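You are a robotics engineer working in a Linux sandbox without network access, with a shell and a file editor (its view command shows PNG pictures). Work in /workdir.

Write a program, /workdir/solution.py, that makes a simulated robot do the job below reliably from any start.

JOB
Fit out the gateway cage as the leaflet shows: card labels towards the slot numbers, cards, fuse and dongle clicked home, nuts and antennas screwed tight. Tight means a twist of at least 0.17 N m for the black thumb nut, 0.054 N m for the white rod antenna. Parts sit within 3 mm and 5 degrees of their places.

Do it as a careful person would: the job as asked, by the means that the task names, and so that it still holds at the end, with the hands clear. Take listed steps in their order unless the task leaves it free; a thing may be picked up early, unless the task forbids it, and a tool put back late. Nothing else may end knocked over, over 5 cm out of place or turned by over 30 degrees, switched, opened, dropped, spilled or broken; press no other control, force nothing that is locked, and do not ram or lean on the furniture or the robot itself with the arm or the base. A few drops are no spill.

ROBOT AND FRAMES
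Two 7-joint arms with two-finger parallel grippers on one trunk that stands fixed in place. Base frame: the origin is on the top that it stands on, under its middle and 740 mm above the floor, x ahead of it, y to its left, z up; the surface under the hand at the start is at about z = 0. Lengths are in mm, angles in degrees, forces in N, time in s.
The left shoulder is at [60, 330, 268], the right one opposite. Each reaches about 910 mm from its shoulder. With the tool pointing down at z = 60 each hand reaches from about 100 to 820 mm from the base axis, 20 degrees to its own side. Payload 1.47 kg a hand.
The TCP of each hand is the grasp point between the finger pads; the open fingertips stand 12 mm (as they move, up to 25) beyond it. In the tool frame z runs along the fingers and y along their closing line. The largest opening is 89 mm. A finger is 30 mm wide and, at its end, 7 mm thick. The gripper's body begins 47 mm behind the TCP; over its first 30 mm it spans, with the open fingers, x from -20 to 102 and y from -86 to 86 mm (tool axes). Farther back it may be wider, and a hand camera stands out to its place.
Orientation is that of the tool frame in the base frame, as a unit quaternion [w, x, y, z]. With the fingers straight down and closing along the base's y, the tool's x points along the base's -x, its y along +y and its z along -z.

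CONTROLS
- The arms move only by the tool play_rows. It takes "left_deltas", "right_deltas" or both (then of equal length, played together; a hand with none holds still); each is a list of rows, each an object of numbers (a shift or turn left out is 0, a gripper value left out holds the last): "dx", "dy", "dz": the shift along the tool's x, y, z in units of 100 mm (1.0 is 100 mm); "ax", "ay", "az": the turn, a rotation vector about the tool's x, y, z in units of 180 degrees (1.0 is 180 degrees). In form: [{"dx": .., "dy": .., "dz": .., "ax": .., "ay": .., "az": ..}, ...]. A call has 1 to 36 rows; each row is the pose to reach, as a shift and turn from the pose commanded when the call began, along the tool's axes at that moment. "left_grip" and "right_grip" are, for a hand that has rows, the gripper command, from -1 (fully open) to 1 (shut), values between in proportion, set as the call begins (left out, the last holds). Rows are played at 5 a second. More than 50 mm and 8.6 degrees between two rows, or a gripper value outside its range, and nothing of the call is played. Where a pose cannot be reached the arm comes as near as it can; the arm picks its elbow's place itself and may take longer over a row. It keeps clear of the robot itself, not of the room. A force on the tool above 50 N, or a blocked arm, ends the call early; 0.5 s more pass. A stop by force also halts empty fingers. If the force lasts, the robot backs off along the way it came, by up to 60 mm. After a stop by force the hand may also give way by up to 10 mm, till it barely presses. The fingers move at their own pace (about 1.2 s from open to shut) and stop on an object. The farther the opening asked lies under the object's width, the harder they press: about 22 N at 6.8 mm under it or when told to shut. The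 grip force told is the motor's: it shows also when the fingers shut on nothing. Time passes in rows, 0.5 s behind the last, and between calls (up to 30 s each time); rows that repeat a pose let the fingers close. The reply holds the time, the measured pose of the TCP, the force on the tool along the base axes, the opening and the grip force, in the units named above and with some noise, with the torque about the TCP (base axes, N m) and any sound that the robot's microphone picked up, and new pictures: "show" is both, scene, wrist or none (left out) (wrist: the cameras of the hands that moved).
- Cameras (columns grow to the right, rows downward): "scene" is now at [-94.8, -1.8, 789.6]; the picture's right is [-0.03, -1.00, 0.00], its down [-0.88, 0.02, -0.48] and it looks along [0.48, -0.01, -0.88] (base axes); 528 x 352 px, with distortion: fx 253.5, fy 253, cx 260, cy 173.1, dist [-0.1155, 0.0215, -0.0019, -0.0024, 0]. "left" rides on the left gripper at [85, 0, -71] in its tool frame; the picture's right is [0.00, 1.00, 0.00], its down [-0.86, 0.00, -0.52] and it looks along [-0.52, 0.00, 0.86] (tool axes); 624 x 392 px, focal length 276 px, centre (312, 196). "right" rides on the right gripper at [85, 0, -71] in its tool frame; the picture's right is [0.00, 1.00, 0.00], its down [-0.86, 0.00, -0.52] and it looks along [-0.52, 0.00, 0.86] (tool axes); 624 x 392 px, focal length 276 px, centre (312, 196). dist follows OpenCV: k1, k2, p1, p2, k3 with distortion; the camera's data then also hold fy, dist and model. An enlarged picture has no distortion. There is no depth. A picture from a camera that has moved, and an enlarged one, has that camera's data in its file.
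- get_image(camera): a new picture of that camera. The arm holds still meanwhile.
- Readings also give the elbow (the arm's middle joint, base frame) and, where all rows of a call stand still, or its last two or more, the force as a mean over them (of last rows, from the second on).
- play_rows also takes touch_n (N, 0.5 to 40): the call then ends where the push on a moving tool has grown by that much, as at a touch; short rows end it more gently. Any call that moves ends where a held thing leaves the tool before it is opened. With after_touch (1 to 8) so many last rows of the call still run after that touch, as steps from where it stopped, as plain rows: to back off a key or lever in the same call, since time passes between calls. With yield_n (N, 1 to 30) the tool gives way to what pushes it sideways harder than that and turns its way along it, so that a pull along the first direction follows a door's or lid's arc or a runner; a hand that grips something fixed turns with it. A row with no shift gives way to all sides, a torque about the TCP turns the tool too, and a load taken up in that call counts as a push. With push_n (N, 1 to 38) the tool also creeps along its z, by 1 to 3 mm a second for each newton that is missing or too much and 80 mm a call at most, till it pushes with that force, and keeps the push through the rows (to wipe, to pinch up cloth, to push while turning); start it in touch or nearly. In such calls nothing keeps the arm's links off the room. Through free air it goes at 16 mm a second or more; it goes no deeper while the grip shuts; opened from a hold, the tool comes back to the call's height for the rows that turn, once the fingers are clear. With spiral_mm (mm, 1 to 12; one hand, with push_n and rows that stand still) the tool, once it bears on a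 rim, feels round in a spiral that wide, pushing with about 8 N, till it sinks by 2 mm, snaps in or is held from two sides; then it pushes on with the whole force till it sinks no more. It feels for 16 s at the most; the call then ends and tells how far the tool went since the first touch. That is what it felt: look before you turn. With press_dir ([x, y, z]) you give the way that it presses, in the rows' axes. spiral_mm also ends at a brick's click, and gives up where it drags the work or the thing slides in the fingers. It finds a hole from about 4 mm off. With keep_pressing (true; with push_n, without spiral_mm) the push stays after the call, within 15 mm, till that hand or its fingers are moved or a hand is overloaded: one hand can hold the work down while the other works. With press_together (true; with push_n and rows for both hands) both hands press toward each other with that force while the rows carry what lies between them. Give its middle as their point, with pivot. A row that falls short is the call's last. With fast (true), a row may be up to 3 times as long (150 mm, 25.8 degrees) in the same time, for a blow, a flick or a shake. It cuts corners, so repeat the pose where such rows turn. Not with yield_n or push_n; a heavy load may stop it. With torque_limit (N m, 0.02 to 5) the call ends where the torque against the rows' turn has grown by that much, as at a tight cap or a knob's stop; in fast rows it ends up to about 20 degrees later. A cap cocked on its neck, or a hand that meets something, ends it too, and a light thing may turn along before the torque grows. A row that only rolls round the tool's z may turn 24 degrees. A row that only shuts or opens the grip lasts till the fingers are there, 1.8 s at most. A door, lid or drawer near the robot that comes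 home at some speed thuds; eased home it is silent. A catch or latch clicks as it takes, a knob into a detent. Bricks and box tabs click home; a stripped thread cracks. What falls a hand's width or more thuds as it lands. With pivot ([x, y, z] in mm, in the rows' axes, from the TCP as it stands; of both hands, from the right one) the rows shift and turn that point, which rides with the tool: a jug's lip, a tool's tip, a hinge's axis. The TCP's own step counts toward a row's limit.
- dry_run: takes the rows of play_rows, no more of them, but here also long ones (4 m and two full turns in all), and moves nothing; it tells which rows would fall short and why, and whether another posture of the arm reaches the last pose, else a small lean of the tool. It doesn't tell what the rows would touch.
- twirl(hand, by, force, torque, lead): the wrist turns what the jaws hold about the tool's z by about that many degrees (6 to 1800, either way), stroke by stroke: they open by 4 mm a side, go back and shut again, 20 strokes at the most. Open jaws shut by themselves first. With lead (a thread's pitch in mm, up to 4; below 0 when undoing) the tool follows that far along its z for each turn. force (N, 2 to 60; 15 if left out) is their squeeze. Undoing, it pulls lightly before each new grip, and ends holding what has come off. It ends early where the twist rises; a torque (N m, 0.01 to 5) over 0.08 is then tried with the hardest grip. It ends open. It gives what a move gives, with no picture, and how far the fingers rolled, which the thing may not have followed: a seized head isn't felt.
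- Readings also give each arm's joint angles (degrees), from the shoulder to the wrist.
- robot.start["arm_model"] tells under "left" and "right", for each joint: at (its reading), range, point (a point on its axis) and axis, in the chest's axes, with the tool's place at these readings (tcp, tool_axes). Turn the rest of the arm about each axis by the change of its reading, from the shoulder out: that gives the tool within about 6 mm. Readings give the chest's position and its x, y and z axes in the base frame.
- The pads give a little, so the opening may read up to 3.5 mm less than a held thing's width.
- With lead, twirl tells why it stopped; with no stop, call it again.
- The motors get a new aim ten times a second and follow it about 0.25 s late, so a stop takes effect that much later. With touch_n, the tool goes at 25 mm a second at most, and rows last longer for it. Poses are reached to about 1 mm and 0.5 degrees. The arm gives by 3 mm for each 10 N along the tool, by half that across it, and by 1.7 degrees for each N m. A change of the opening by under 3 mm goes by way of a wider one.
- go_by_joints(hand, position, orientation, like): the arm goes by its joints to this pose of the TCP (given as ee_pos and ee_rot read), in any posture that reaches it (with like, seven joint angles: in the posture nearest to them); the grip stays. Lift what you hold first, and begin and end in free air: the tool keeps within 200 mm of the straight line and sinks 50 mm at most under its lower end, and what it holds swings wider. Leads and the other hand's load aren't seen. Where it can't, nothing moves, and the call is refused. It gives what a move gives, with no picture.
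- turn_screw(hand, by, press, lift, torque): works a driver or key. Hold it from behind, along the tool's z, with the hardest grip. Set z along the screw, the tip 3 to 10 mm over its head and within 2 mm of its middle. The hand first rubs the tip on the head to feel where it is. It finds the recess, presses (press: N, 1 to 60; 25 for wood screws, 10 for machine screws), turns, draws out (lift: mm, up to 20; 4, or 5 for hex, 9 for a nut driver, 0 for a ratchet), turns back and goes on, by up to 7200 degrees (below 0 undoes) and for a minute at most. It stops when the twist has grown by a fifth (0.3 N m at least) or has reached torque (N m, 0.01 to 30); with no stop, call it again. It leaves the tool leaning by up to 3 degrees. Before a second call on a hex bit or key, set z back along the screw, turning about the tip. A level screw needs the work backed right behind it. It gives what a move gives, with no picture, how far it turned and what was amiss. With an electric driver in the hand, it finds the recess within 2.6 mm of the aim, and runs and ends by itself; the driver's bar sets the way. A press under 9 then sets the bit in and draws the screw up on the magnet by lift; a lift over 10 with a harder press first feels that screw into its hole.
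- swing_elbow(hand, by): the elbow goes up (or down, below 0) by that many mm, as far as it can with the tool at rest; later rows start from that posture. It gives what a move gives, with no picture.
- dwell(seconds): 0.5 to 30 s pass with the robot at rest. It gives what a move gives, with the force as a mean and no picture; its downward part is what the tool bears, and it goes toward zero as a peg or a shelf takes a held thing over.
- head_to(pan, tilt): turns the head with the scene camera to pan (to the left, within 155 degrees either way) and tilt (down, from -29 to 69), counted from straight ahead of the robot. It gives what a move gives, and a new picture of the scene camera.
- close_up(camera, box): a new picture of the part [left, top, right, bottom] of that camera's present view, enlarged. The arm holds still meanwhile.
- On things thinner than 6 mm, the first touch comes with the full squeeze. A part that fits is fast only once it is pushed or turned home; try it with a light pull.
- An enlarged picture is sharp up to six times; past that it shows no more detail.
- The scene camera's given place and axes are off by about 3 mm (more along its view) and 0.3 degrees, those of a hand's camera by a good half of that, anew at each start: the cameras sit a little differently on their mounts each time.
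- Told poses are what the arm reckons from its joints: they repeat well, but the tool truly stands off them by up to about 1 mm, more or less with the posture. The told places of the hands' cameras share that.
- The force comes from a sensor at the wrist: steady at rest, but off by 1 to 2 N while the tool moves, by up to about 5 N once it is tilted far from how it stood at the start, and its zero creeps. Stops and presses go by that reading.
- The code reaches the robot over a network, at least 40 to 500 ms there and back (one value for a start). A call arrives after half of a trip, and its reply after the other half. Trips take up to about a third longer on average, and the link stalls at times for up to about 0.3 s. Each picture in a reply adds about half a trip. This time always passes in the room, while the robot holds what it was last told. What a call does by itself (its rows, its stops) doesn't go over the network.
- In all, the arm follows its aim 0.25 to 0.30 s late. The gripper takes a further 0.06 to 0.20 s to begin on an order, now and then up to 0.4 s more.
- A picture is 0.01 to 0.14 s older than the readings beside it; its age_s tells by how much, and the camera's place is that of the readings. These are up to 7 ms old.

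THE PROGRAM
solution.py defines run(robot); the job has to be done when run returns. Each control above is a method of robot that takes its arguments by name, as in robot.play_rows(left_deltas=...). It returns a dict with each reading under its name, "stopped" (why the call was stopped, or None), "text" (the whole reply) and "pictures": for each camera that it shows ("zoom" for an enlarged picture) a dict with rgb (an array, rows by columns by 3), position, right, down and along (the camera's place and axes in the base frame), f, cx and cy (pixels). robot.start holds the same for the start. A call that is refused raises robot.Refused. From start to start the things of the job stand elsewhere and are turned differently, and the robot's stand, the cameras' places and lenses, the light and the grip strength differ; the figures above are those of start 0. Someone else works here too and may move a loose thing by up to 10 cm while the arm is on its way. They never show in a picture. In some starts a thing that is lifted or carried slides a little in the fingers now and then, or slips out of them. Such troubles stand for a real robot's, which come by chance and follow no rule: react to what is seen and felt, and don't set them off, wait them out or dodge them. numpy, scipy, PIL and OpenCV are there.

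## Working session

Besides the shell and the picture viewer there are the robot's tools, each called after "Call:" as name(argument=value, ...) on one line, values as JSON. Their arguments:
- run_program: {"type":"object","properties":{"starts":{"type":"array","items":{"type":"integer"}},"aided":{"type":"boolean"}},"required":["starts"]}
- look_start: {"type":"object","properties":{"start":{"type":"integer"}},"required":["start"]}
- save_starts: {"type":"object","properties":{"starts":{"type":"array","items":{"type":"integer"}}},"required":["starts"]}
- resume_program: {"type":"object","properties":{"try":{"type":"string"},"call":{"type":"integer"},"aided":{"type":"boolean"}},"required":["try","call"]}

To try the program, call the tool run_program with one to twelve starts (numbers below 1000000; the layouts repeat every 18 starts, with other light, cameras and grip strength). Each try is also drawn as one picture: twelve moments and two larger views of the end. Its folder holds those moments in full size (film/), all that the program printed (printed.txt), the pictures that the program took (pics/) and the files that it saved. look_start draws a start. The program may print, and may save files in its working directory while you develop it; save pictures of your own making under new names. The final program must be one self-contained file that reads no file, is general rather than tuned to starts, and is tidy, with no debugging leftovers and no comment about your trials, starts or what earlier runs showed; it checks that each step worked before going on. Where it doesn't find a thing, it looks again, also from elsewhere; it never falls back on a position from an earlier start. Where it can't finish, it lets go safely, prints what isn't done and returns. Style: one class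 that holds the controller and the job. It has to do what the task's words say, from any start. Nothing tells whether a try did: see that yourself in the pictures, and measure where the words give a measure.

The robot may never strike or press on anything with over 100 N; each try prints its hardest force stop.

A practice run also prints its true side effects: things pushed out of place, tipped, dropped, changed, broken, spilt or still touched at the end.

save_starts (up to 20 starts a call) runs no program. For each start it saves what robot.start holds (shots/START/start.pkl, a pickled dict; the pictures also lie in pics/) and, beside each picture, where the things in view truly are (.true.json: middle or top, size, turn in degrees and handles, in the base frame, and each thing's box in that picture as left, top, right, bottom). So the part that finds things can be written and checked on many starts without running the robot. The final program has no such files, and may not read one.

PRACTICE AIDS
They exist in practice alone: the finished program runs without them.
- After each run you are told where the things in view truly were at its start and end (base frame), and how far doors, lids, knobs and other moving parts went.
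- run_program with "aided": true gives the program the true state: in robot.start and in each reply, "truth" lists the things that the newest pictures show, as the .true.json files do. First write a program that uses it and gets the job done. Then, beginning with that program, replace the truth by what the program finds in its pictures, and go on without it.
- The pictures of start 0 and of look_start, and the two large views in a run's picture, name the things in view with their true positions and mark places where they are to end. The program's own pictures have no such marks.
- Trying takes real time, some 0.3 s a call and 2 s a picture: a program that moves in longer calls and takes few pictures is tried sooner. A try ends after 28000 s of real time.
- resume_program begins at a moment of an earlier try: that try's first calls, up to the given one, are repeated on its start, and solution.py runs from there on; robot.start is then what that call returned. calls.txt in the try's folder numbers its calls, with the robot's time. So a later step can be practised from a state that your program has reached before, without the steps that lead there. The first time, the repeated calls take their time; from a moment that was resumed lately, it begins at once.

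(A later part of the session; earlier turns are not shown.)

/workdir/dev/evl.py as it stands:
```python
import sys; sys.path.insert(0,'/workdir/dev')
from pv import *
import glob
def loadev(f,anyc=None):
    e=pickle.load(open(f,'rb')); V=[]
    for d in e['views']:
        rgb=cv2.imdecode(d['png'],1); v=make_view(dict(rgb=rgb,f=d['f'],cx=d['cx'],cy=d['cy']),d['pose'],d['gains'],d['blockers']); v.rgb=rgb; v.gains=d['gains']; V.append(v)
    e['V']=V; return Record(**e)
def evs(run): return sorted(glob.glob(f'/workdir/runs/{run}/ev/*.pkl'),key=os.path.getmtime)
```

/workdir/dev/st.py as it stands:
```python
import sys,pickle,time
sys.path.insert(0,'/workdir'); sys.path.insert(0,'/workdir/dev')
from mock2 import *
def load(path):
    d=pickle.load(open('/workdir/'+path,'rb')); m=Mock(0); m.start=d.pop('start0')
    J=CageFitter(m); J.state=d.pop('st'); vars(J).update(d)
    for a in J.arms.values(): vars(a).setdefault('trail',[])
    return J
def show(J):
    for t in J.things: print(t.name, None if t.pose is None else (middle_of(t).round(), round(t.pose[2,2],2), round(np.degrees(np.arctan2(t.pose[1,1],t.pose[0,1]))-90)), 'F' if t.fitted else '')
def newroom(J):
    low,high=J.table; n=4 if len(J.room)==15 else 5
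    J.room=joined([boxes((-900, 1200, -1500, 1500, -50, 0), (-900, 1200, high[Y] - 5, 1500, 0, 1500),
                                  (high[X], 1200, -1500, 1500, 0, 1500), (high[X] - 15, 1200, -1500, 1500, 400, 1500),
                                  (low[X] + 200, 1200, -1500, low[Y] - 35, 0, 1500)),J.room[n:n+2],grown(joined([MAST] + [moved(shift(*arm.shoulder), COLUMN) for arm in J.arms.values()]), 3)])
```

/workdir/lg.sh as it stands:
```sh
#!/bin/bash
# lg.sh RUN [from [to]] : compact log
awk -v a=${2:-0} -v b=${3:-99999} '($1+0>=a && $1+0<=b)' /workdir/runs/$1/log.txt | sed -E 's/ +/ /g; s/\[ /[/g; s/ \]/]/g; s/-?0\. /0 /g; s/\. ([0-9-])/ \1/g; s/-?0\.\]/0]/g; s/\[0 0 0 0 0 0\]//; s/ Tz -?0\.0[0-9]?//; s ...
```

Call:
run_program(starts=[2,3,4,7,10,12,17], aided=true)

```text
start 2: the program ran to its end; ended at 3672 s after 1999 calls; force stops 0; side effects: none; picture: runs/048_start2/film.png
truly, at the start (base frame, mm): gateway cage middle [272.0, -163.0, 51.0], turned 93.0 degrees; white dust filter middle [408.0, -521.0, 48.0], turned -90.0 degrees; fan cassette middle [268.0, -608.0, 44.0], turned 87.0 degrees; lock bar middle [264.0, 125.0, 16.0], turned -90.0 degrees; red supply card middle [132.0, 61.0, 8.0], turned 53.0 degrees; green input card middle [190.0, -483.0, 9.0], turned -167.0 degrees; yellow radio card middle [644.0, 118.0, 8.0], turned -21.0 degrees; black logic card middle [436.0, -269.0, 8.0], turned -104.0 degrees; green input card middle [408.0, 165.0, 48.0], turned -90.0 degrees; blue network card middle [408.0, 45.0, 48.0], turned -90.0 degrees; orange radio card middle [470.0, -109.0, 8.0], turned 116.0 degrees; black thumb nut middle [373.0, -144.0, 9.0], turned -67.0 degrees; black thumb nut middle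 [489.0, 301.0, 9.0], turned 146.0 degrees; brown fuse carrier middle [385.0, -332.0, 21.0], turned 89.0 degrees; purple licence dongle middle [286.0, -470.0, 26.0], turned -90.0 degrees; white rod antenna middle [286.0, -365.0, 36.0], turned -90.0 degrees
truly, at the end (base frame, mm): gateway cage middle [273.0, -163.0, 51.0], turned 93.0 degrees; white dust filter middle [278.0, -260.0, 54.0], turned 94.0 degrees; fan cassette middle [277.0, -240.0, 54.0], turned 93.0 degrees; lock bar middle [264.0, 125.0, 16.0], turned -90.0 degrees; red supply card middle [276.0, -214.0, 54.0], turned 93.0 degrees; green input card middle [274.0, -190.0, 54.0], turned 93.0 degrees; yellow radio card middle [154.0, 109.0, 8.0], turned -179.0 degrees; black logic card middle [439.0, -234.0, 8.0], turned -89.0 degrees; green input card middle [272.0, -114.0, 23.0], turned 2.0 degrees; blue network card middle [408.0, 45.0, 48.0], turned -90.0 degrees; orange radio card middle [470.0, -109.0, 8.0], turned 116.0 degrees; black thumb nut middle [373.0, -144.0, 9.0], turned -67.0 degrees; black thumb nut middle [489.0, 301.0, 9.0], turned 146.0 degrees; brown fuse carrier middle [385.0, -332.0, 21.0], turned 89.0 degrees; purple licence dongle middle [286.0, -470.0, 26.0], turned -90.0 degrees; white rod antenna middle [286.0, -365.0, 36.0], turned -90.0 degrees

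start 3: the program ran to its end; ended at 3330 s after 1852 calls; force stops 0; side effects: none; picture: runs/048_start3/film.png
truly, at the start (base frame, mm): gateway cage middle [303.0, -186.0, 51.0], turned -97.0 degrees; white dust filter middle [408.0, -521.0, 48.0], turned -90.0 degrees; fan cassette middle [408.0, -465.0, 48.0], turned -90.0 degrees; lock bar middle [264.0, 125.0, 16.0], turned -90.0 degrees; red supply card middle [474.0, -92.0, 14.0], turned -145.0 degrees; green input card middle [408.0, -365.0, 48.0], turned -90.0 degrees; yellow radio card middle [174.0, 171.0, 8.0], turned -179.0 degrees; black logic card middle [357.0, -582.0, 12.0], turned -95.0 degrees; green input card middle [534.0, 213.0, 8.0], turned -172.0 degrees; blue network card middle [411.0, 30.0, 48.0], turned 88.0 degrees; orange radio card middle [408.0, 125.0, 48.0], turned -90.0 degrees; black thumb nut middle [314.0, 38.0, 13.0], turned 19.0 degrees; black thumb nut middle [313.0, 155.0, 13.0], turned -96.0 degrees; brown fuse carrier middle [333.0, -417.0, 21.0], turned 2.0 degrees; purple licence dongle middle [286.0, -470.0, 26.0], turned -90.0 degrees; white rod antenna middle [286.0, -365.0, 36.0], turned -90.0 degrees
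truly, at the end (base frame, mm): gateway cage middle [303.0, -186.0, 51.0], turned -97.0 degrees; white dust filter middle [163.0, 0.0, 44.0], turned -5.0 degrees; fan cassette middle [313.0, -93.0, 89.0], turned -70.0 degrees; lock bar middle [264.0, 125.0, 16.0], turned -90.0 degrees; red supply card middle [474.0, -92.0, 14.0], turned -145.0 degrees; green input card middle [408.0, -365.0, 48.0], turned -90.0 degrees; yellow radio card middle [174.0, 171.0, 8.0], turned -179.0 degrees; black logic card middle [357.0, -582.0, 12.0], turned -95.0 degrees; green input card middle [534.0, 213.0, 8.0], turned -172.0 degrees; blue network card middle [411.0, 30.0, 48.0], turned 88.0 degrees; orange radio card middle [408.0, 125.0, 48.0], turned -90.0 degrees; black thumb nut middle [314.0, 38.0, 13.0], turned 19.0 degrees; black thumb nut middle [313.0, 155.0, 13.0], turned -96.0 degrees; brown fuse carrier middle [333.0, -417.0, 21.0], turned 2.0 degrees; purple licence dongle middle [286.0, -470.0, 26.0], turned -90.0 degrees; white rod antenna middle [286.0, -365.0, 36.0], turned -90.0 degrees

start 4: the program ran to its end; ended at 2619 s after 1367 calls; force stops 0; side effects: none; picture: runs/048_start4/film.png
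truly, at the start (base frame, mm): gateway cage middle [336.0, -160.0, 51.0], turned -90.0 degrees; white dust filter middle [408.0, -521.0, 48.0], turned -90.0 degrees; fan cassette middle [504.0, -314.0, 44.0], turned 3.0 degrees; lock bar middle [264.0, 125.0, 16.0], turned -90.0 degrees; red supply card middle [408.0, 85.0, 48.0], turned -90.0 degrees; green input card middle [229.0, -514.0, 17.0], turned 129.0 degrees; yellow radio card middle [204.0, 207.0, 17.0], turned 122.0 degrees; black logic card middle [448.0, -223.0, 11.0], turned -168.0 degrees; green input card middle [408.0, 165.0, 48.0], turned -90.0 degrees; blue network card middle [609.0, 117.0, 8.0], turned -19.0 degrees; orange radio card middle [202.0, -166.0, 8.0], turned -175.0 degrees; black thumb nut middle [298.0, 109.0, 13.0], turned 85.0 degrees; black thumb nut middle [306.0, 205.0, 13.0], turned 10.0 degrees; brown fuse carrier middle [578.0, -516.0, 17.0], turned 164.0 degrees; purple licence dongle middle [290.0, -470.0, 27.0], turned -90.0 degrees; white rod antenna middle [286.0, -365.0, 36.0], turned -90.0 degrees
truly, at the end (base frame, mm): gateway cage middle [336.0, -160.0, 51.0], turned -90.0 degrees; white dust filter middle [336.0, -63.0, 54.0], turned 90.0 degrees; fan cassette middle [336.0, -82.0, 54.0], turned 90.0 degrees; lock bar middle [289.0, -161.0, 85.0], turned -90.0 degrees; red supply card middle [336.0, -109.0, 54.0], turned -90.0 degrees; green input card middle [336.0, -133.0, 54.0], turned -90.0 degrees; yellow radio card middle [336.0, -157.0, 54.0], turned -90.0 degrees; black logic card middle [336.0, -181.0, 54.0], turned -90.0 degrees; green input card middle [336.0, -205.0, 54.0], turned -90.0 degrees; blue network card middle [336.0, -229.0,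 54.0], turned -90.0 degrees; orange radio card middle [336.0, -253.0, 54.0], turned -90.0 degrees; black thumb nut middle [289.0, -46.0, 98.0], turned 9.0 degrees; black thumb nut middle [289.0, -275.0, 98.0], turned -87.0 degrees; brown fuse carrier middle [376.0, -109.0, 97.0], turned -120.0 degrees; purple licence dongle middle [376.0, -180.0, 102.0], turned -87.0 degrees; white rod antenna middle [376.0, -253.0, 116.0], turned 120.0 degrees

start 7: the program ran to its end; ended at 3660 s after 1976 calls; force stops 0; side effects: none; picture: runs/048_start7/film.png
truly, at the start (base frame, mm): gateway cage middle [336.0, 40.0, 51.0], turned -90.0 degrees; white dust filter middle [408.0, -321.0, 48.0], turned -90.0 degrees; fan cassette middle [469.0, -44.0, 44.0], turned -125.0 degrees; lock bar middle [264.0, 325.0, 16.0], turned -90.0 degrees; red supply card middle [208.0, 280.0, 16.0], turned 156.0 degrees; green input card middle [467.0, 112.0, 8.0], turned 48.0 degrees; yellow radio card middle [365.0, 467.0, 12.0], turned 93.0 degrees; black logic card middle [571.0, -277.0, 8.0], turned -155.0 degrees; green input card middle [202.0, 140.0, 8.0], turned -16.0 degrees; blue network card middle [408.0, 245.0, 48.0], turned -90.0 degrees; orange radio card middle [408.0, 325.0, 48.0], turned -90.0 degrees; black thumb nut middle [587.0, 287.0, 9.0], turned 124.0 degrees; black thumb nut middle [214.0, 45.0, 9.0], turned 101.0 degrees; purple licence dongle middle [286.0, -270.0, 26.0], turned -90.0 degrees; white rod antenna middle [286.0, -165.0, 36.0], turned -90.0 degrees; white rod antenna middle [286.0, -215.0, 36.0], turned -90.0 degrees
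truly, at the end (base frame, mm): gateway cage middle [336.0, 40.0, 51.0], turned -90.0 degrees; white dust filter middle [336.0, 137.0, 54.0], turned -90.0 degrees; fan cassette middle [336.0, 118.0, 54.0], turned -90.0 degrees; lock bar middle [264.0, 325.0, 16.0], turned -90.0 degrees; red supply card middle [336.0, 91.0, 54.0], turned -90.0 degrees; green input card middle [336.0, 67.0, 54.0], turned -90.0 degrees; yellow radio card middle [334.0, -12.0, 93.0], turned -89.0 degrees; black logic card middle [336.0, 19.0, 54.0], turned -90.0 degrees; green input card middle [202.0, 140.0, 8.0], turned -16.0 degrees; blue network card middle [408.0, 245.0, 48.0], turned -90.0 degrees; orange radio card middle [139.0, -178.0, 8.0], turned -90.0 degrees; black thumb nut middle [587.0, 287.0, 9.0], turned 124.0 degrees; black thumb nut middle [214.0, 45.0, 9.0], turned 101.0 degrees; brown fuse carrier middle [190.0, -393.0, 17.0], turned 65.0 degrees; purple licence dongle middle [286.0, -270.0, 26.0], turned -90.0 degrees; white rod antenna middle [286.0, -165.0, 36.0], turned -90.0 degrees

start 10: the program ran to its end; ended at 4133 s after 1959 calls; force stops 0; side effects: none; picture: runs/048_start10/film.png
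truly, at the start (base frame, mm): gateway cage middle [336.0, -60.0, 51.0], turned -90.0 degrees; white dust filter middle [408.0, -421.0, 48.0], turned -90.0 degrees; fan cassette middle [408.0, -365.0, 48.0], turned -90.0 degrees; lock bar middle [264.0, 225.0, 16.0], turned -90.0 degrees; red supply card middle [417.0, 269.0, 28.0], turned 167.0 degrees; green input card middle [66.0, -179.0, 8.0], turned 165.0 degrees; yellow radio card middle [199.0, 174.0, 12.0], turned -160.0 degrees; black logic card middle [408.0, -309.0, 48.0], turned -90.0 degrees; green input card middle [405.0, 364.0, 11.0], turned 87.0 degrees; blue network card middle [179.0, -24.0, 8.0], turned 155.0 degrees; orange radio card middle [483.0, -123.0, 8.0], turned -164.0 degrees; black thumb nut middle [605.0, 188.0, 9.0], turned 79.0 degrees; black thumb nut middle [463.0, -34.0, 9.0], turned -92.0 degrees; brown fuse carrier middle [321.0, -361.0, 21.0], turned 36.0 degrees; purple licence dongle middle [286.0, -370.0, 26.0], turned -90.0 degrees; white rod antenna middle [286.0, -265.0, 36.0], turned -90.0 degrees
truly, at the end (base frame, mm): gateway cage middle [336.0, -60.0, 51.0], turned -90.0 degrees; white dust filter middle [336.0, 37.0, 54.0], turned 90.0 degrees; fan cassette middle [336.0, 17.0, 54.0], turned -90.0 degrees; lock bar middle [288.0, -59.0, 85.0], turned -90.0 degrees; red supply card middle [336.0, -9.0, 54.0], turned -90.0 degrees; green input card middle [336.0, -105.0, 54.0], turned -90.0 degrees; yellow radio card middle [336.0, -57.0, 54.0], turned -90.0 degrees; black logic card middle [336.0, -81.0, 54.0], turned -90.0 degrees; green input card middle [336.0, -33.0, 54.0], turned -90.0 degrees; blue network card middle [336.0, -129.0, 54.0], turned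 -90.0 degrees; orange radio card middle [336.0, -153.0, 54.0], turned -90.0 degrees; black thumb nut middle [289.0, -174.0, 98.0], turned 132.0 degrees; black thumb nut middle [289.0, 55.0, 98.0], turned -134.0 degrees; brown fuse carrier middle [376.0, -9.0, 97.0], turned 30.0 degrees; purple licence dongle middle [377.0, -80.0, 102.0], turned 91.0 degrees; white rod antenna middle [286.0, -265.0, 36.0], turned -90.0 degrees

start 12: the program ran to its end; ended at 3735 s after 1892 calls; force stops 0; side effects: none; picture: runs/048_start12/film.png
truly, at the start (base frame, mm): gateway cage middle [336.0, -60.0, 51.0], turned -90.0 degrees; white dust filter middle [403.0, -419.0, 48.0], turned -91.0 degrees; fan cassette middle [198.0, -168.0, 44.0], turned -73.0 degrees; lock bar middle [264.0, 225.0, 16.0], turned -90.0 degrees; red supply card middle [408.0, 185.0, 48.0], turned -90.0 degrees; green input card middle [530.0, -317.0, 12.0], turned 26.0 degrees; yellow radio card middle [205.0, 269.0, 12.0], turned -171.0 degrees; black logic card middle [441.0, -342.0, 48.0], turned -11.0 degrees; green input card middle [417.0, 419.0, 10.0], turned 80.0 degrees; blue network card middle [223.0, 52.0, 8.0], turned 171.0 degrees; orange radio card middle [474.0, -13.0, 8.0], turned 162.0 degrees; black thumb nut middle [300.0, 366.0, 9.0], turned 98.0 degrees; black thumb nut middle [190.0, -98.0, 9.0], turned -138.0 degrees; brown fuse carrier middle [247.0, -473.0, 17.0], turned 83.0 degrees; purple licence dongle middle [282.0, -365.0, 26.0], turned -91.0 degrees; white rod antenna middle [284.0, -260.0, 36.0], turned -91.0 degrees
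truly, at the end (base frame, mm): gateway cage middle [336.0, -60.0, 51.0], turned -90.0 degrees; white dust filter middle [336.0, 37.0, 54.0], turned 90.0 degrees; fan cassette middle [337.0, 17.0, 54.0], turned -90.0 degrees; lock bar middle [264.0, 225.0, 16.0], turned -90.0 degrees; red supply card middle [336.0, -9.0, 54.0], turned -90.0 degrees; green input card middle [530.0, -317.0, 12.0], turned 26.0 degrees; yellow radio card middle [336.0, -57.0, 54.0], turned -90.0 degrees; black logic card middle [336.0, -126.0, 76.0], turned -89.0 degrees; green input card middle [336.0, -33.0, 54.0], turned -90.0 degrees; blue network card middle [223.0, 52.0, 8.0], turned 171.0 degrees; orange radio card middle [467.0, -38.0, 8.0], turned 180.0 degrees; black thumb nut middle [300.0, 366.0, 9.0], turned 98.0 degrees; black thumb nut middle [190.0, -98.0, 9.0], turned -138.0 degrees; brown fuse carrier middle [247.0, -473.0, 17.0], turned 83.0 degrees; purple licence dongle middle [282.0, -365.0, 26.0], turned -91.0 degrees; white rod antenna middle [284.0, -260.0, 36.0], turned -91.0 degrees

start 17: the program ran to its end; ended at 4059 s after 2114 calls; force stops 0; side effects: none; picture: runs/048_start17/film.png
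truly, at the start (base frame, mm): gateway cage middle [296.0, -162.0, 51.0], turned -81.0 degrees; white dust filter middle [408.0, -521.0, 48.0], turned -90.0 degrees; fan cassette middle [404.0, -594.0, 44.0], turned 81.0 degrees; lock bar middle [264.0, 125.0, 16.0], turned -90.0 degrees; red supply card middle [408.0, 85.0, 48.0], turned -90.0 degrees; green input card middle [454.0, -257.0, 8.0], turned -102.0 degrees; yellow radio card middle [554.0, 279.0, 8.0], turned 74.0 degrees; black logic card middle [445.0, -400.0, 48.0], turned 11.0 degrees; green input card middle [408.0, 165.0, 48.0], turned -90.0 degrees; blue network card middle [197.0, 178.0, 14.0], turned -157.0 degrees; orange radio card middle [461.0, -163.0, 8.0], turned -153.0 degrees; black thumb nut middle [375.0, 20.0, 13.0], turned 98.0 degrees; black thumb nut middle [183.0, 44.0, 9.0], turned -167.0 degrees; brown fuse carrier middle [249.0, -610.0, 17.0], turned -139.0 degrees; purple licence dongle middle [286.0, -470.0, 26.0], turned -90.0 degrees; white rod antenna middle [286.0, -365.0, 36.0], turned -90.0 degrees
truly, at the end (base frame, mm): gateway cage middle [296.0, -162.0, 51.0], turned -81.0 degrees; white dust filter middle [281.0, -67.0, 54.0], turned 99.0 degrees; fan cassette middle [285.0, -85.0, 54.0], turned 99.0 degrees; lock bar middle [250.0, -170.0, 85.0], turned 99.0 degrees; red supply card middle [288.0, -112.0, 54.0], turned -81.0 degrees; green input card middle [303.0, -207.0, 54.0], turned -81.0 degrees; yellow radio card middle [489.0, -160.0, 8.0], turned 18.0 degrees; black logic card middle [299.0, -183.0, 54.0], turned -82.0 degrees; green input card middle [292.0, -135.0, 54.0], turned -81.0 degrees; blue network card middle [307.0, -231.0, 54.0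], turned -81.0 degrees; orange radio card middle [310.0, -254.0, 54.0], turned -81.0 degrees; black thumb nut middle [232.0, -56.0, 98.0], turned 42.0 degrees; black thumb nut middle [267.0, -283.0, 98.0], turned -113.0 degrees; brown fuse carrier middle [328.0, -106.0, 97.0], turned -81.0 degrees; purple licence dongle middle [286.0, -470.0, 26.0], turned -90.0 degrees; white rod antenna middle [283.0, -371.0, 37.0], turned -91.0 degrees
```

```bash
cd /workdir; for r in runs/048_*; do echo "== $r"; grep SAY $r/log.txt | grep -v "is fitted" | sed -E 's/ +/ /g; s/SAY //; s/ of slot//; s/the //g' | cut -c1-70 | awk '{k=$0; sub(/^[0-9]+ [0-9]+ /,"",k); if(k==p){c++}else{if(c)printf " x%d",c+1; c=0; printf "\n%s %s",$1,k}; p=k} END{print ""}' | tr '\n' ';'; echo; done
```

```text
== runs/048_start10
;567 DROP orange card 7 [ 40.6 20.4 193.5];569 orange card 7 slipped out of fingers;767 DROP green card 5 [ 22.3 3.1 193.1];769 green card 5 slipped out of fingers x3;845 a move was stopped: stopped in row 1 (left hand): held thing ;1095 DROP nut 1 [-142.3 18.6 124.9];1097 nut 1 slipped out of fingers;1161 there was no way to grasp nut 1;1270 nut 1 didn't stay on its thread;1490 nut 2 has to be grasped anew;1526 there is no way to seat of nut 2;1698 DROP dongle [103.5 15.1 124.6];1700 dongle slipped out of fingers;1753 dongle has to be grasped anew;1840 dongle doesn't sit in its place;
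== runs/048_start12
;310 DROP green card 2 [-67.7 3.8 192.7];312 green card 2 slipped out of fingers;477 DROP black card 4 [ 50. 11.3 193.2];479 black card 4 slipped out of fingers;631 black card 4 isn't to be seen x6;1340 GIVEN UP black card 4;1456 a move was stopped: stopped in row 5 (left hand): force on t;1541 a move was stopped: stopped in row 6 (left hand): force on t;1623 cage isn't where it was;1780 orange card 7 has to be grasped anew x4;1892 GIVEN UP orange card 7;
== runs/048_start17
;366 DROP yellow card 3 [-27.6 17.1 192.9];368 yellow card 3 slipped out of fingers;504 yellow card 3 isn't to be seen x6;1124 GIVEN UP yellow card 3;1176 fingers didn't get round orange card 7;1289 DROP blue card 6 [ 33.1 26.7 192.5];1291 blue card 6 slipped out of fingers;1579 DROP lock bar [-47.5 -37.2 124.9];1581 lock bar slipped out of fingers;1716 DROP nut 2 [ 49.1 -54.1 124.5];1718 nut 2 slipped out of fingers;2024 DROP fuse [ 20.8 16.7 124.3];2026 fuse slipped out of fingers;
== runs/048_start2
;268 DROP green card 2 [ 31.8 -25.8 194. ];270 green card 2 slipped out of fingers;631 black card 4 didn't find its way in x4;1122 black card 4 didn't go home x3;1311 GIVEN UP black card 4;1380 yellow card 3 didn't go home x6;1998 yellow card 3 slipped out of fingers;1999 GIVEN UP yellow card 3;
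== runs/048_start3
;157 DROP fan [-59.8 7. 192.5];159 fan slipped out of fingers;369 fan isn't to be seen;581 there was no way to grasp fan;916 fan isn't to be seen x2;1309 orange card 7 isn't to be seen;1541 there was no way to grasp fan;1541 GIVEN UP fan;1568 a move was stopped: stopped in row 5 (right hand): force on ;1606 a move was stopped: stopped in row 5 (left hand): force on t x2;1768 filter has to be grasped anew x4;1852 filter slipped out of fingers;1852 GIVEN UP filter;
== runs/048_start4
;440 DROP yellow card 3 [-67.4 3.7 192.6];442 yellow card 3 slipped out of fingers;701 DROP green card 5 [ 2.1 8.5 193.7];703 green card 5 slipped out of fingers;933 DROP nut 2 [ 32.2 -44.3 125.4];935 nut 2 slipped out of fingers;1137 DROP antenna 3 [ 20.5 32.4 124.6];1144 a move was stopped: stopped in row 2 (right hand): force on ;1242 DROP antenna 7 [162.4 -14.8 125.1];1244 antenna 7 slipped out of fingers;
== runs/048_start7
;317 fingers didn't get round red card 1;343 red card 1 slipped out of fingers x2;371 a move was stopped: stopped in row 1 (right hand): held thing ;519 fingers didn't get round red card 1;681 yellow card 3 slipped out of fingers;722 DROP yellow card 3 [ 34. 3.6 193. ];724 yellow card 3 slipped out of fingers;859 yellow card 3 isn't to be seen x5;1333 GIVEN UP yellow card 3;1361 a move was stopped: stopped in row 2 (left hand): force on t;1418 cage isn't where it was x2;1795 orange card 7 didn't go home x2;1918 orange card 7 has moved;1969 cage isn't where it was;1976 GIVEN UP orange card 7;
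```

```bash
cd /workdir && for a in "048_start12 479 640" "048_start17 368 510" "048_start7 724 860" "048_start3 159 581" "048_start2 270 330"; do echo == $a; W=150 ./lg.sh $a | grep JUDGE | grep -v -E "cage|tray" | sed 's/ of slot//' | head -9; done
```

```text
== 048_start12 479 640
485 954 JUDGE black card 4 2 merit 0.04 score 0.07 n 878 at [352 -106.1 121.9] up 0.98 fc 20 moved [-0.9 -0.3 2.5 10.5 5.6 -8.8]
510 1000 JUDGE black card 4 2 merit 0.27 score 0.53 n 503 at [334.4 45.8 52.9] up 0.97 fc 9 moved [-0.8 -0.2 6.3 -6.1 -14.4 -2.7]
517 1018 JUDGE black card 4 2 merit 0.19 score 0.31 n 517 at [333.7 -51.7 50.6] up 0.99 fc 9 moved [-0.5 0.2 1.4 3.6 -1 -0.2]
605 1168 JUDGE green card 5 2 merit 0.68 score 0.74 n 974 at [530.5 -318.2 12.3] up -0.00 fc 20 moved [-0.1 0.3 0.3 0.1 -0.1 -0.5]
612 1185 JUDGE blue card 6 2 merit 0.62 score 0.69 n 1050 at [223.3 53.2 8.3] up 0.15 fc 20 moved [-0.3 0.2 0.2 0 -0.8 -0.4]
619 1208 JUDGE dongle 2 merit 0.77 score 0.83 n 153 at [283.5 -365.9 22.8] up 1.00 fc 0 moved [1 -2.9 -2.4 -2.6 -1.8 2.8]
625 1220 JUDGE antenna 3 2 merit 0.60 score 0.70 n 356 at [285.2 -311 36.2] up 1.00 fc 0 moved [-0.3 0.6 0.3 -0.3 -0.9 0]
631 1230 JUDGE antenna 7 2 merit 0.74 score 0.79 n 356 at [284.8 -260.9 34.2] up 1.00 fc 0 moved [0.5 0.9 -2 0.3 -0.1 0]
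== 048_start17 368 510
374 689 JUDGE yellow card 3 2 merit 0.00 score 0.03 n 673 at [316.3 -129.7 145.9] up 0.99 fc 20 moved [1.5 6.1 4.9 2.6 7.2 0.9]
484 875 JUDGE orange card 7 2 merit 0.57 score 0.67 n 823 at [461.5 -162.9 7.6] up 0.15 fc 20 moved [0.8 -0.7 0.1 0 0.3 -179.6]
491 893 JUDGE blue card 6 2 merit 0.51 score 0.56 n 692 at [198.1 178.6 12.3] up 0.23 fc 1 moved [1.3 -0.1 0.3 4.8 1.6 -178.6]
498 917 JUDGE antenna 3 2 merit 0.77 score 0.85 n 356 at [286.1 -415.5 35.6] up 1.00 fc 0 moved [0.5 0.4 -1.2 0.5 0 0]
504 926 JUDGE antenna 7 2 merit 0.71 score 0.78 n 354 at [286.2 -365.5 35.1] up 1.00 fc 0 moved [-0.2 0.2 -2 -0.2 -0.1 0]
== 048_start7 724 860
731 1379 JUDGE yellow card 3 2 merit 0.25 score 0.30 n 783 at [347.2 2.6 110.5] up 0.95 fc 20 moved [4.2 0.6 -9.5 17.7 1.3 5.6]
757 1422 JUDGE yellow card 3 2 merit 0.17 score 0.22 n 617 at [327.8 12.2 55.8] up 0.99 fc 11 moved [4.8 1.1 -16.5 13.1 -0.5 4.]
852 1572 JUDGE orange card 7 2 merit 0.52 score 0.68 n 676 at [408.2 324.9 48.2] up 1.00 fc 20 moved [0.3 -0.5 -0.7 -1 0 -180]
859 1599 JUDGE antenna 7 2 merit 0.79 score 0.85 n 357 at [286.2 -164.7 35.3] up 1.00 fc 0 moved [-0.1 -0.4 -1.3 0.4 0.4 0]
== 048_start3 159 581
165 320 JUDGE fan 2 merit 0.21 score 0.28 n 657 at [324.8 -125.8 118.] up 0.99 fc 0 moved [-2.2 4.7 -0.7 6.2 -1 -3.6]
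189 359 JUDGE fan 2 merit 0.11 score 0.33 n 647 at [403.8 -349.3 15.5] up -0.64 fc 0 moved [26.2 3.7 -3.8 -1.2 25 1.3]
196 370 JUDGE fan 2 merit 0.01 score 0.25 n 282 at [291.3 58.1 3.] up -0.10 fc 0 moved [6.3 -3.3 12.3 2.1 -18.4 0.2]
203 381 JUDGE fan 2 merit 0.12 score 0.32 n 440 at [284.3 -244.7 48.6] up 0.99 fc 0 moved [3.6 -8.2 3.1 2.3 -3.4 -3.7]
210 392 JUDGE fan 2 merit 0.13 score 0.27 n 907 at [281.9 53.3 50] up -0.23 fc 0 moved [2.2 -1.9 5.1 3.9 15.8 -5.8]
312 562 JUDGE red card 1 2 merit 0.67 score 0.73 n 1067 at [474.7 -92.4 13.7] up -0.08 fc 20 moved [-1.1 -1 0.4 0 -0.7 -0.7]
320 582 JUDGE orange card 7 2 merit 0.60 score 0.74 n 709 at [408.1 125.4 49.] up 1.00 fc 20 moved [0.4 0.4 0.1 -0.2 -0.4 -0.1]
326 616 JUDGE fan 2 merit 0.27 score 0.38 n 602 at [414 90.9 60.1] up 0.06 fc 0 moved [0.9 -7.9 0.1 -1.5 0.8 2.2]
332 623 JUDGE fan 2 merit 0.30 score 0.40 n 679 at [412.7 67.3 62.8] up -0.06 fc 0 moved [-1.5 5.8 2.5 1.4 2 8.3]
== 048_start2 270 330
277 530 JUDGE green card 2 2 merit 0.07 score 0.10 n 891 at [300.1 -129.9 112.6] up 0.98 fc 20 moved [1.1 0.8 -7.7 -10.8 4.5 4.2]
302 567 JUDGE green card 2 2 merit 0.29 score 0.55 n 305 at [132.2 66.7 3.7] up 0.16 fc 0 moved [4.8 -3.5 -2 -0.2 0.5 -1.5]
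309 578 JUDGE green card 2 2 merit 0.18 score 0.24 n 628 at [276.8 -117.2 16.5] up 0.12 fc 14 moved [7.9 0.6 -1.4 0.7 2.2 5.9]
```

```bash
cd /workdir && python - <<'E'
import glob,cv2,numpy as np
ims=[]
for r,n in (("048_start12",479),("048_start17",368),("048_start7",724),("048_start3",159),("048_start2",270)):
    f=[f for f in sorted(glob.glob(f'runs/{r}/dbg/*_j2_*')) if int(f.split('/')[-1][:4])>n][0]
    ims.append(cv2.resize(cv2.imread(f),(800,251)))
ims.append(ims[0]*0)
cv2.imwrite('v/b.png',np.vstack([np.hstack(ims[i:i+2]) for i in (0,2,4)]))
E
```

```text
(no output)
```

View /workdir/v/b.png

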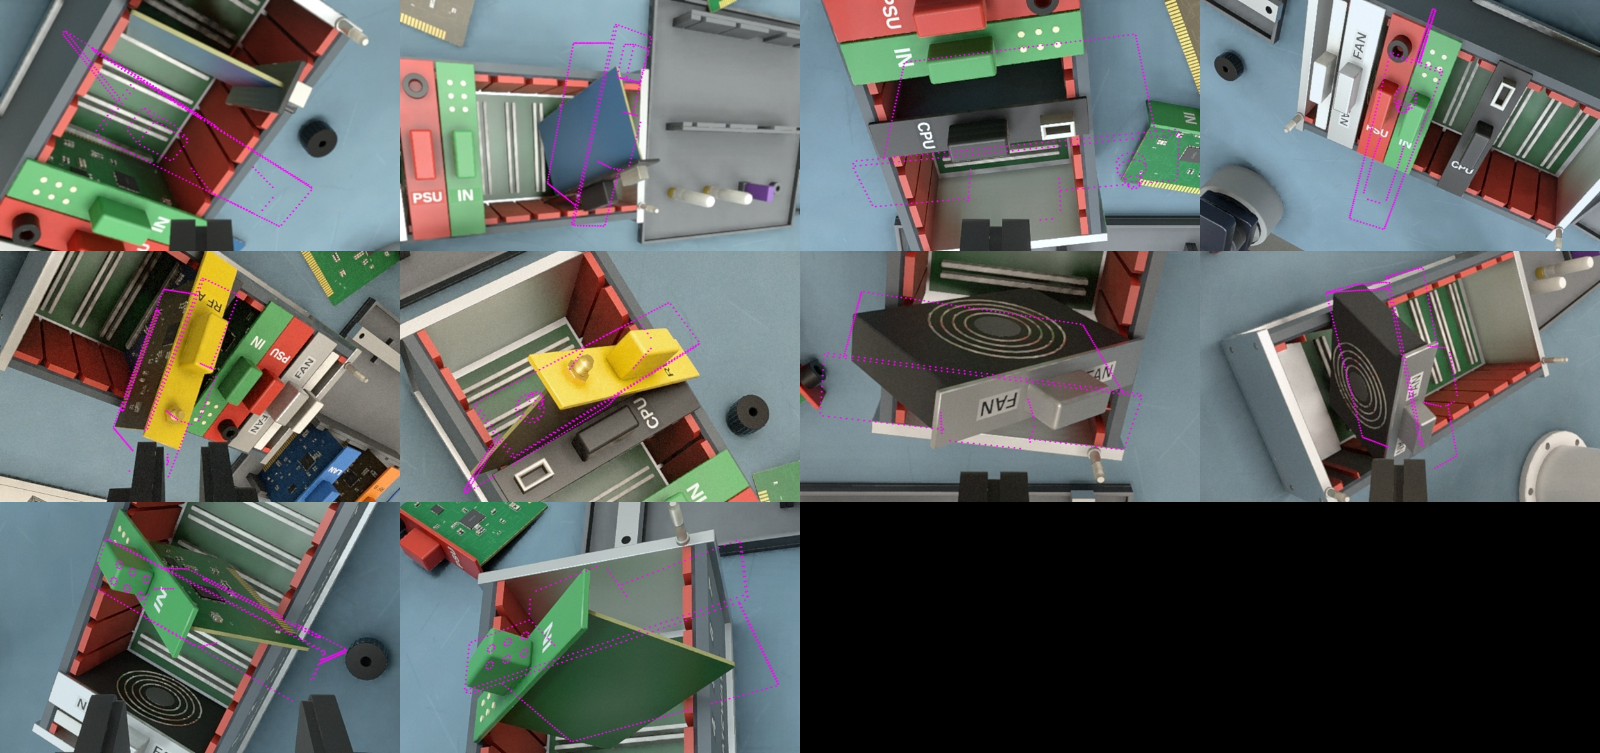

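```bash
cd /workdir && cat dev/pv.py dev/evl.py | head -40; ls runs/048_start12/pics | sed -n '1,4p'; sed -n '479,490p' runs/048_start12/calls.txt | cut -c1-100; ls runs/048_start12/state* | head -8; cat runs/048_start12/pics/$(ls runs/048_start12/pics | grep -v true | grep json | sed -n 30p) | head -c 600
```

```text
import sys,json; sys.path.insert(0,'/workdir/dev')
from st import *
from PIL import Image
from solution import _overlay as overlay
def getpic(run,n,kind='zoom'):
    R=f'/workdir/runs/{run}/'; n-=sum('REFUSED' in l and int(l.split()[0])<n for l in open(R+'log.txt'))
    calls=[int(l.split()[0]) for l in open(R+'calls.txt') if l.split()[-1] in('close_up','get_image','head_to')]
    files=sorted((f[:-4] for f in os.listdir(R+'pics') if f.endswith('png') and not f.startswith('000')),key=lambda f:int(f.split('_')[0]))
    b=R+'pics/'+files[calls.index(n)-len(calls)]; p=json.load(open(b+'.json')); p['rgb']=np.array(Image.open(b+'.png').convert('RGB')); return p
def getview(J,run,n,hand,kind='zoom'):
    p=getpic(run,n,kind); v=J.view_of(Record(hand=hand,picture=p,blockers=boxes())); v.rgb=p['rgb']; v.tool=camera_pose(p)@inv(HAND_CAMERA); return v
def wire(im,v,solid,c=(0,255,0)):
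    for b in solid:
        P={s:b[:,3]+b[:,:3]@(np.array(s)*b[:,4]) for s in itertools.product(SIDES,repeat=3)}
        for s in P:
            for t in P:
                if s<t and sum(a!=b for a,b in zip(s,t))==1:
                    u=project(v,np.array([P[s],P[t]]))[0]; cv2.line(im,tuple((u[0]*16).astype(int)),tuple((u[1]*16).astype(int)),c,1,cv2.LINE_AA,4)
    return im
def bright(v,g=.6): return (255*(v.rgb/255.)**g).astype(np.uint8)
def save(ims,cols=2,f='/workdir/v/a.png'):
    ims=list(ims)+[np.zeros_like(ims[0])]*(-len(ims)%cols)
    Image.fromarray(np.vstack([np.hstack(ims[i:i+cols]) for i in range(0,len(ims),cols)])).save(f)

def handof(run,n):
    h=None
    for l in open(f'/workdir/runs/{run}/log.txt'):
        w=l.split()
        if len(w)>4 and w[2]=='.' and w[4] in 'lr' and int(w[0])<=n: h={'l':'left','r':'right'}[w[4]]
    return h
def views_before(J,run,n,count):
    R=f'/workdir/runs/{run}/'; k=sum('REFUSED' in l and int(l.split()[0])<n for l in open(R+'log.txt'))
    ns=[int(l.split()[0])+k for l in open(R+'calls.txt') if l.split()[-1]=='close_up' and int(l.split()[0])+k<=n][-count:]
    return [getview(J,run,m,handof(run,m)) for m in ns]
def tune(make,p,sets,step=.2,rounds=4):
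    def total(p):
        S=make(**p); t=0
        for d in sets:
            r=fit(S,d['pose'],evidence(S,d['views']),boxes(),(3,3,3,3,3,3),(.6,.3,.15),3000); e,px=misfit(r.seen,r.pose,evidence(S,d['views']).tree,1); t+=np.exp(-.5*(e/.15)**2).mean(); d['last']=r.pose
        return t/len(sets)
000_left.json
000_left.png
000_right.json
000_right.png
479 945.7 s play_rows
480 947.9 s go_by_joints
481 949.3 s dwell
482 949.7 s close_up
483 952.2 s go_by_joints
484 953.7 s dwell
485 954.1 s close_up
486 956.5 s go_by_joints
487 957.0 s get_image
488 958.9 s go_by_joints
489 959.3 s get_image
490 961.5 s go_by_joints
runs/048_start12/state0177.pkl
runs/048_start12/state0219.pkl
runs/048_start12/state0259.pkl
runs/048_start12/state0312.pkl
runs/048_start12/state0411.pkl
runs/048_start12/state0453.pkl
runs/048_start12/state0479.pkl
runs/048_start12/state0631.pkl
{"position": [215.5, 19.2, 340.2], "right": [-0.4996, 0.8662, 0.0036], "down": [0.8403, 0.4836, 0.2452], "along": [0.2107, 0.1255, -0.9694], "f": 275.5, "cx": 312.0, "cy": 196.0, "age_s": 0.115}
```

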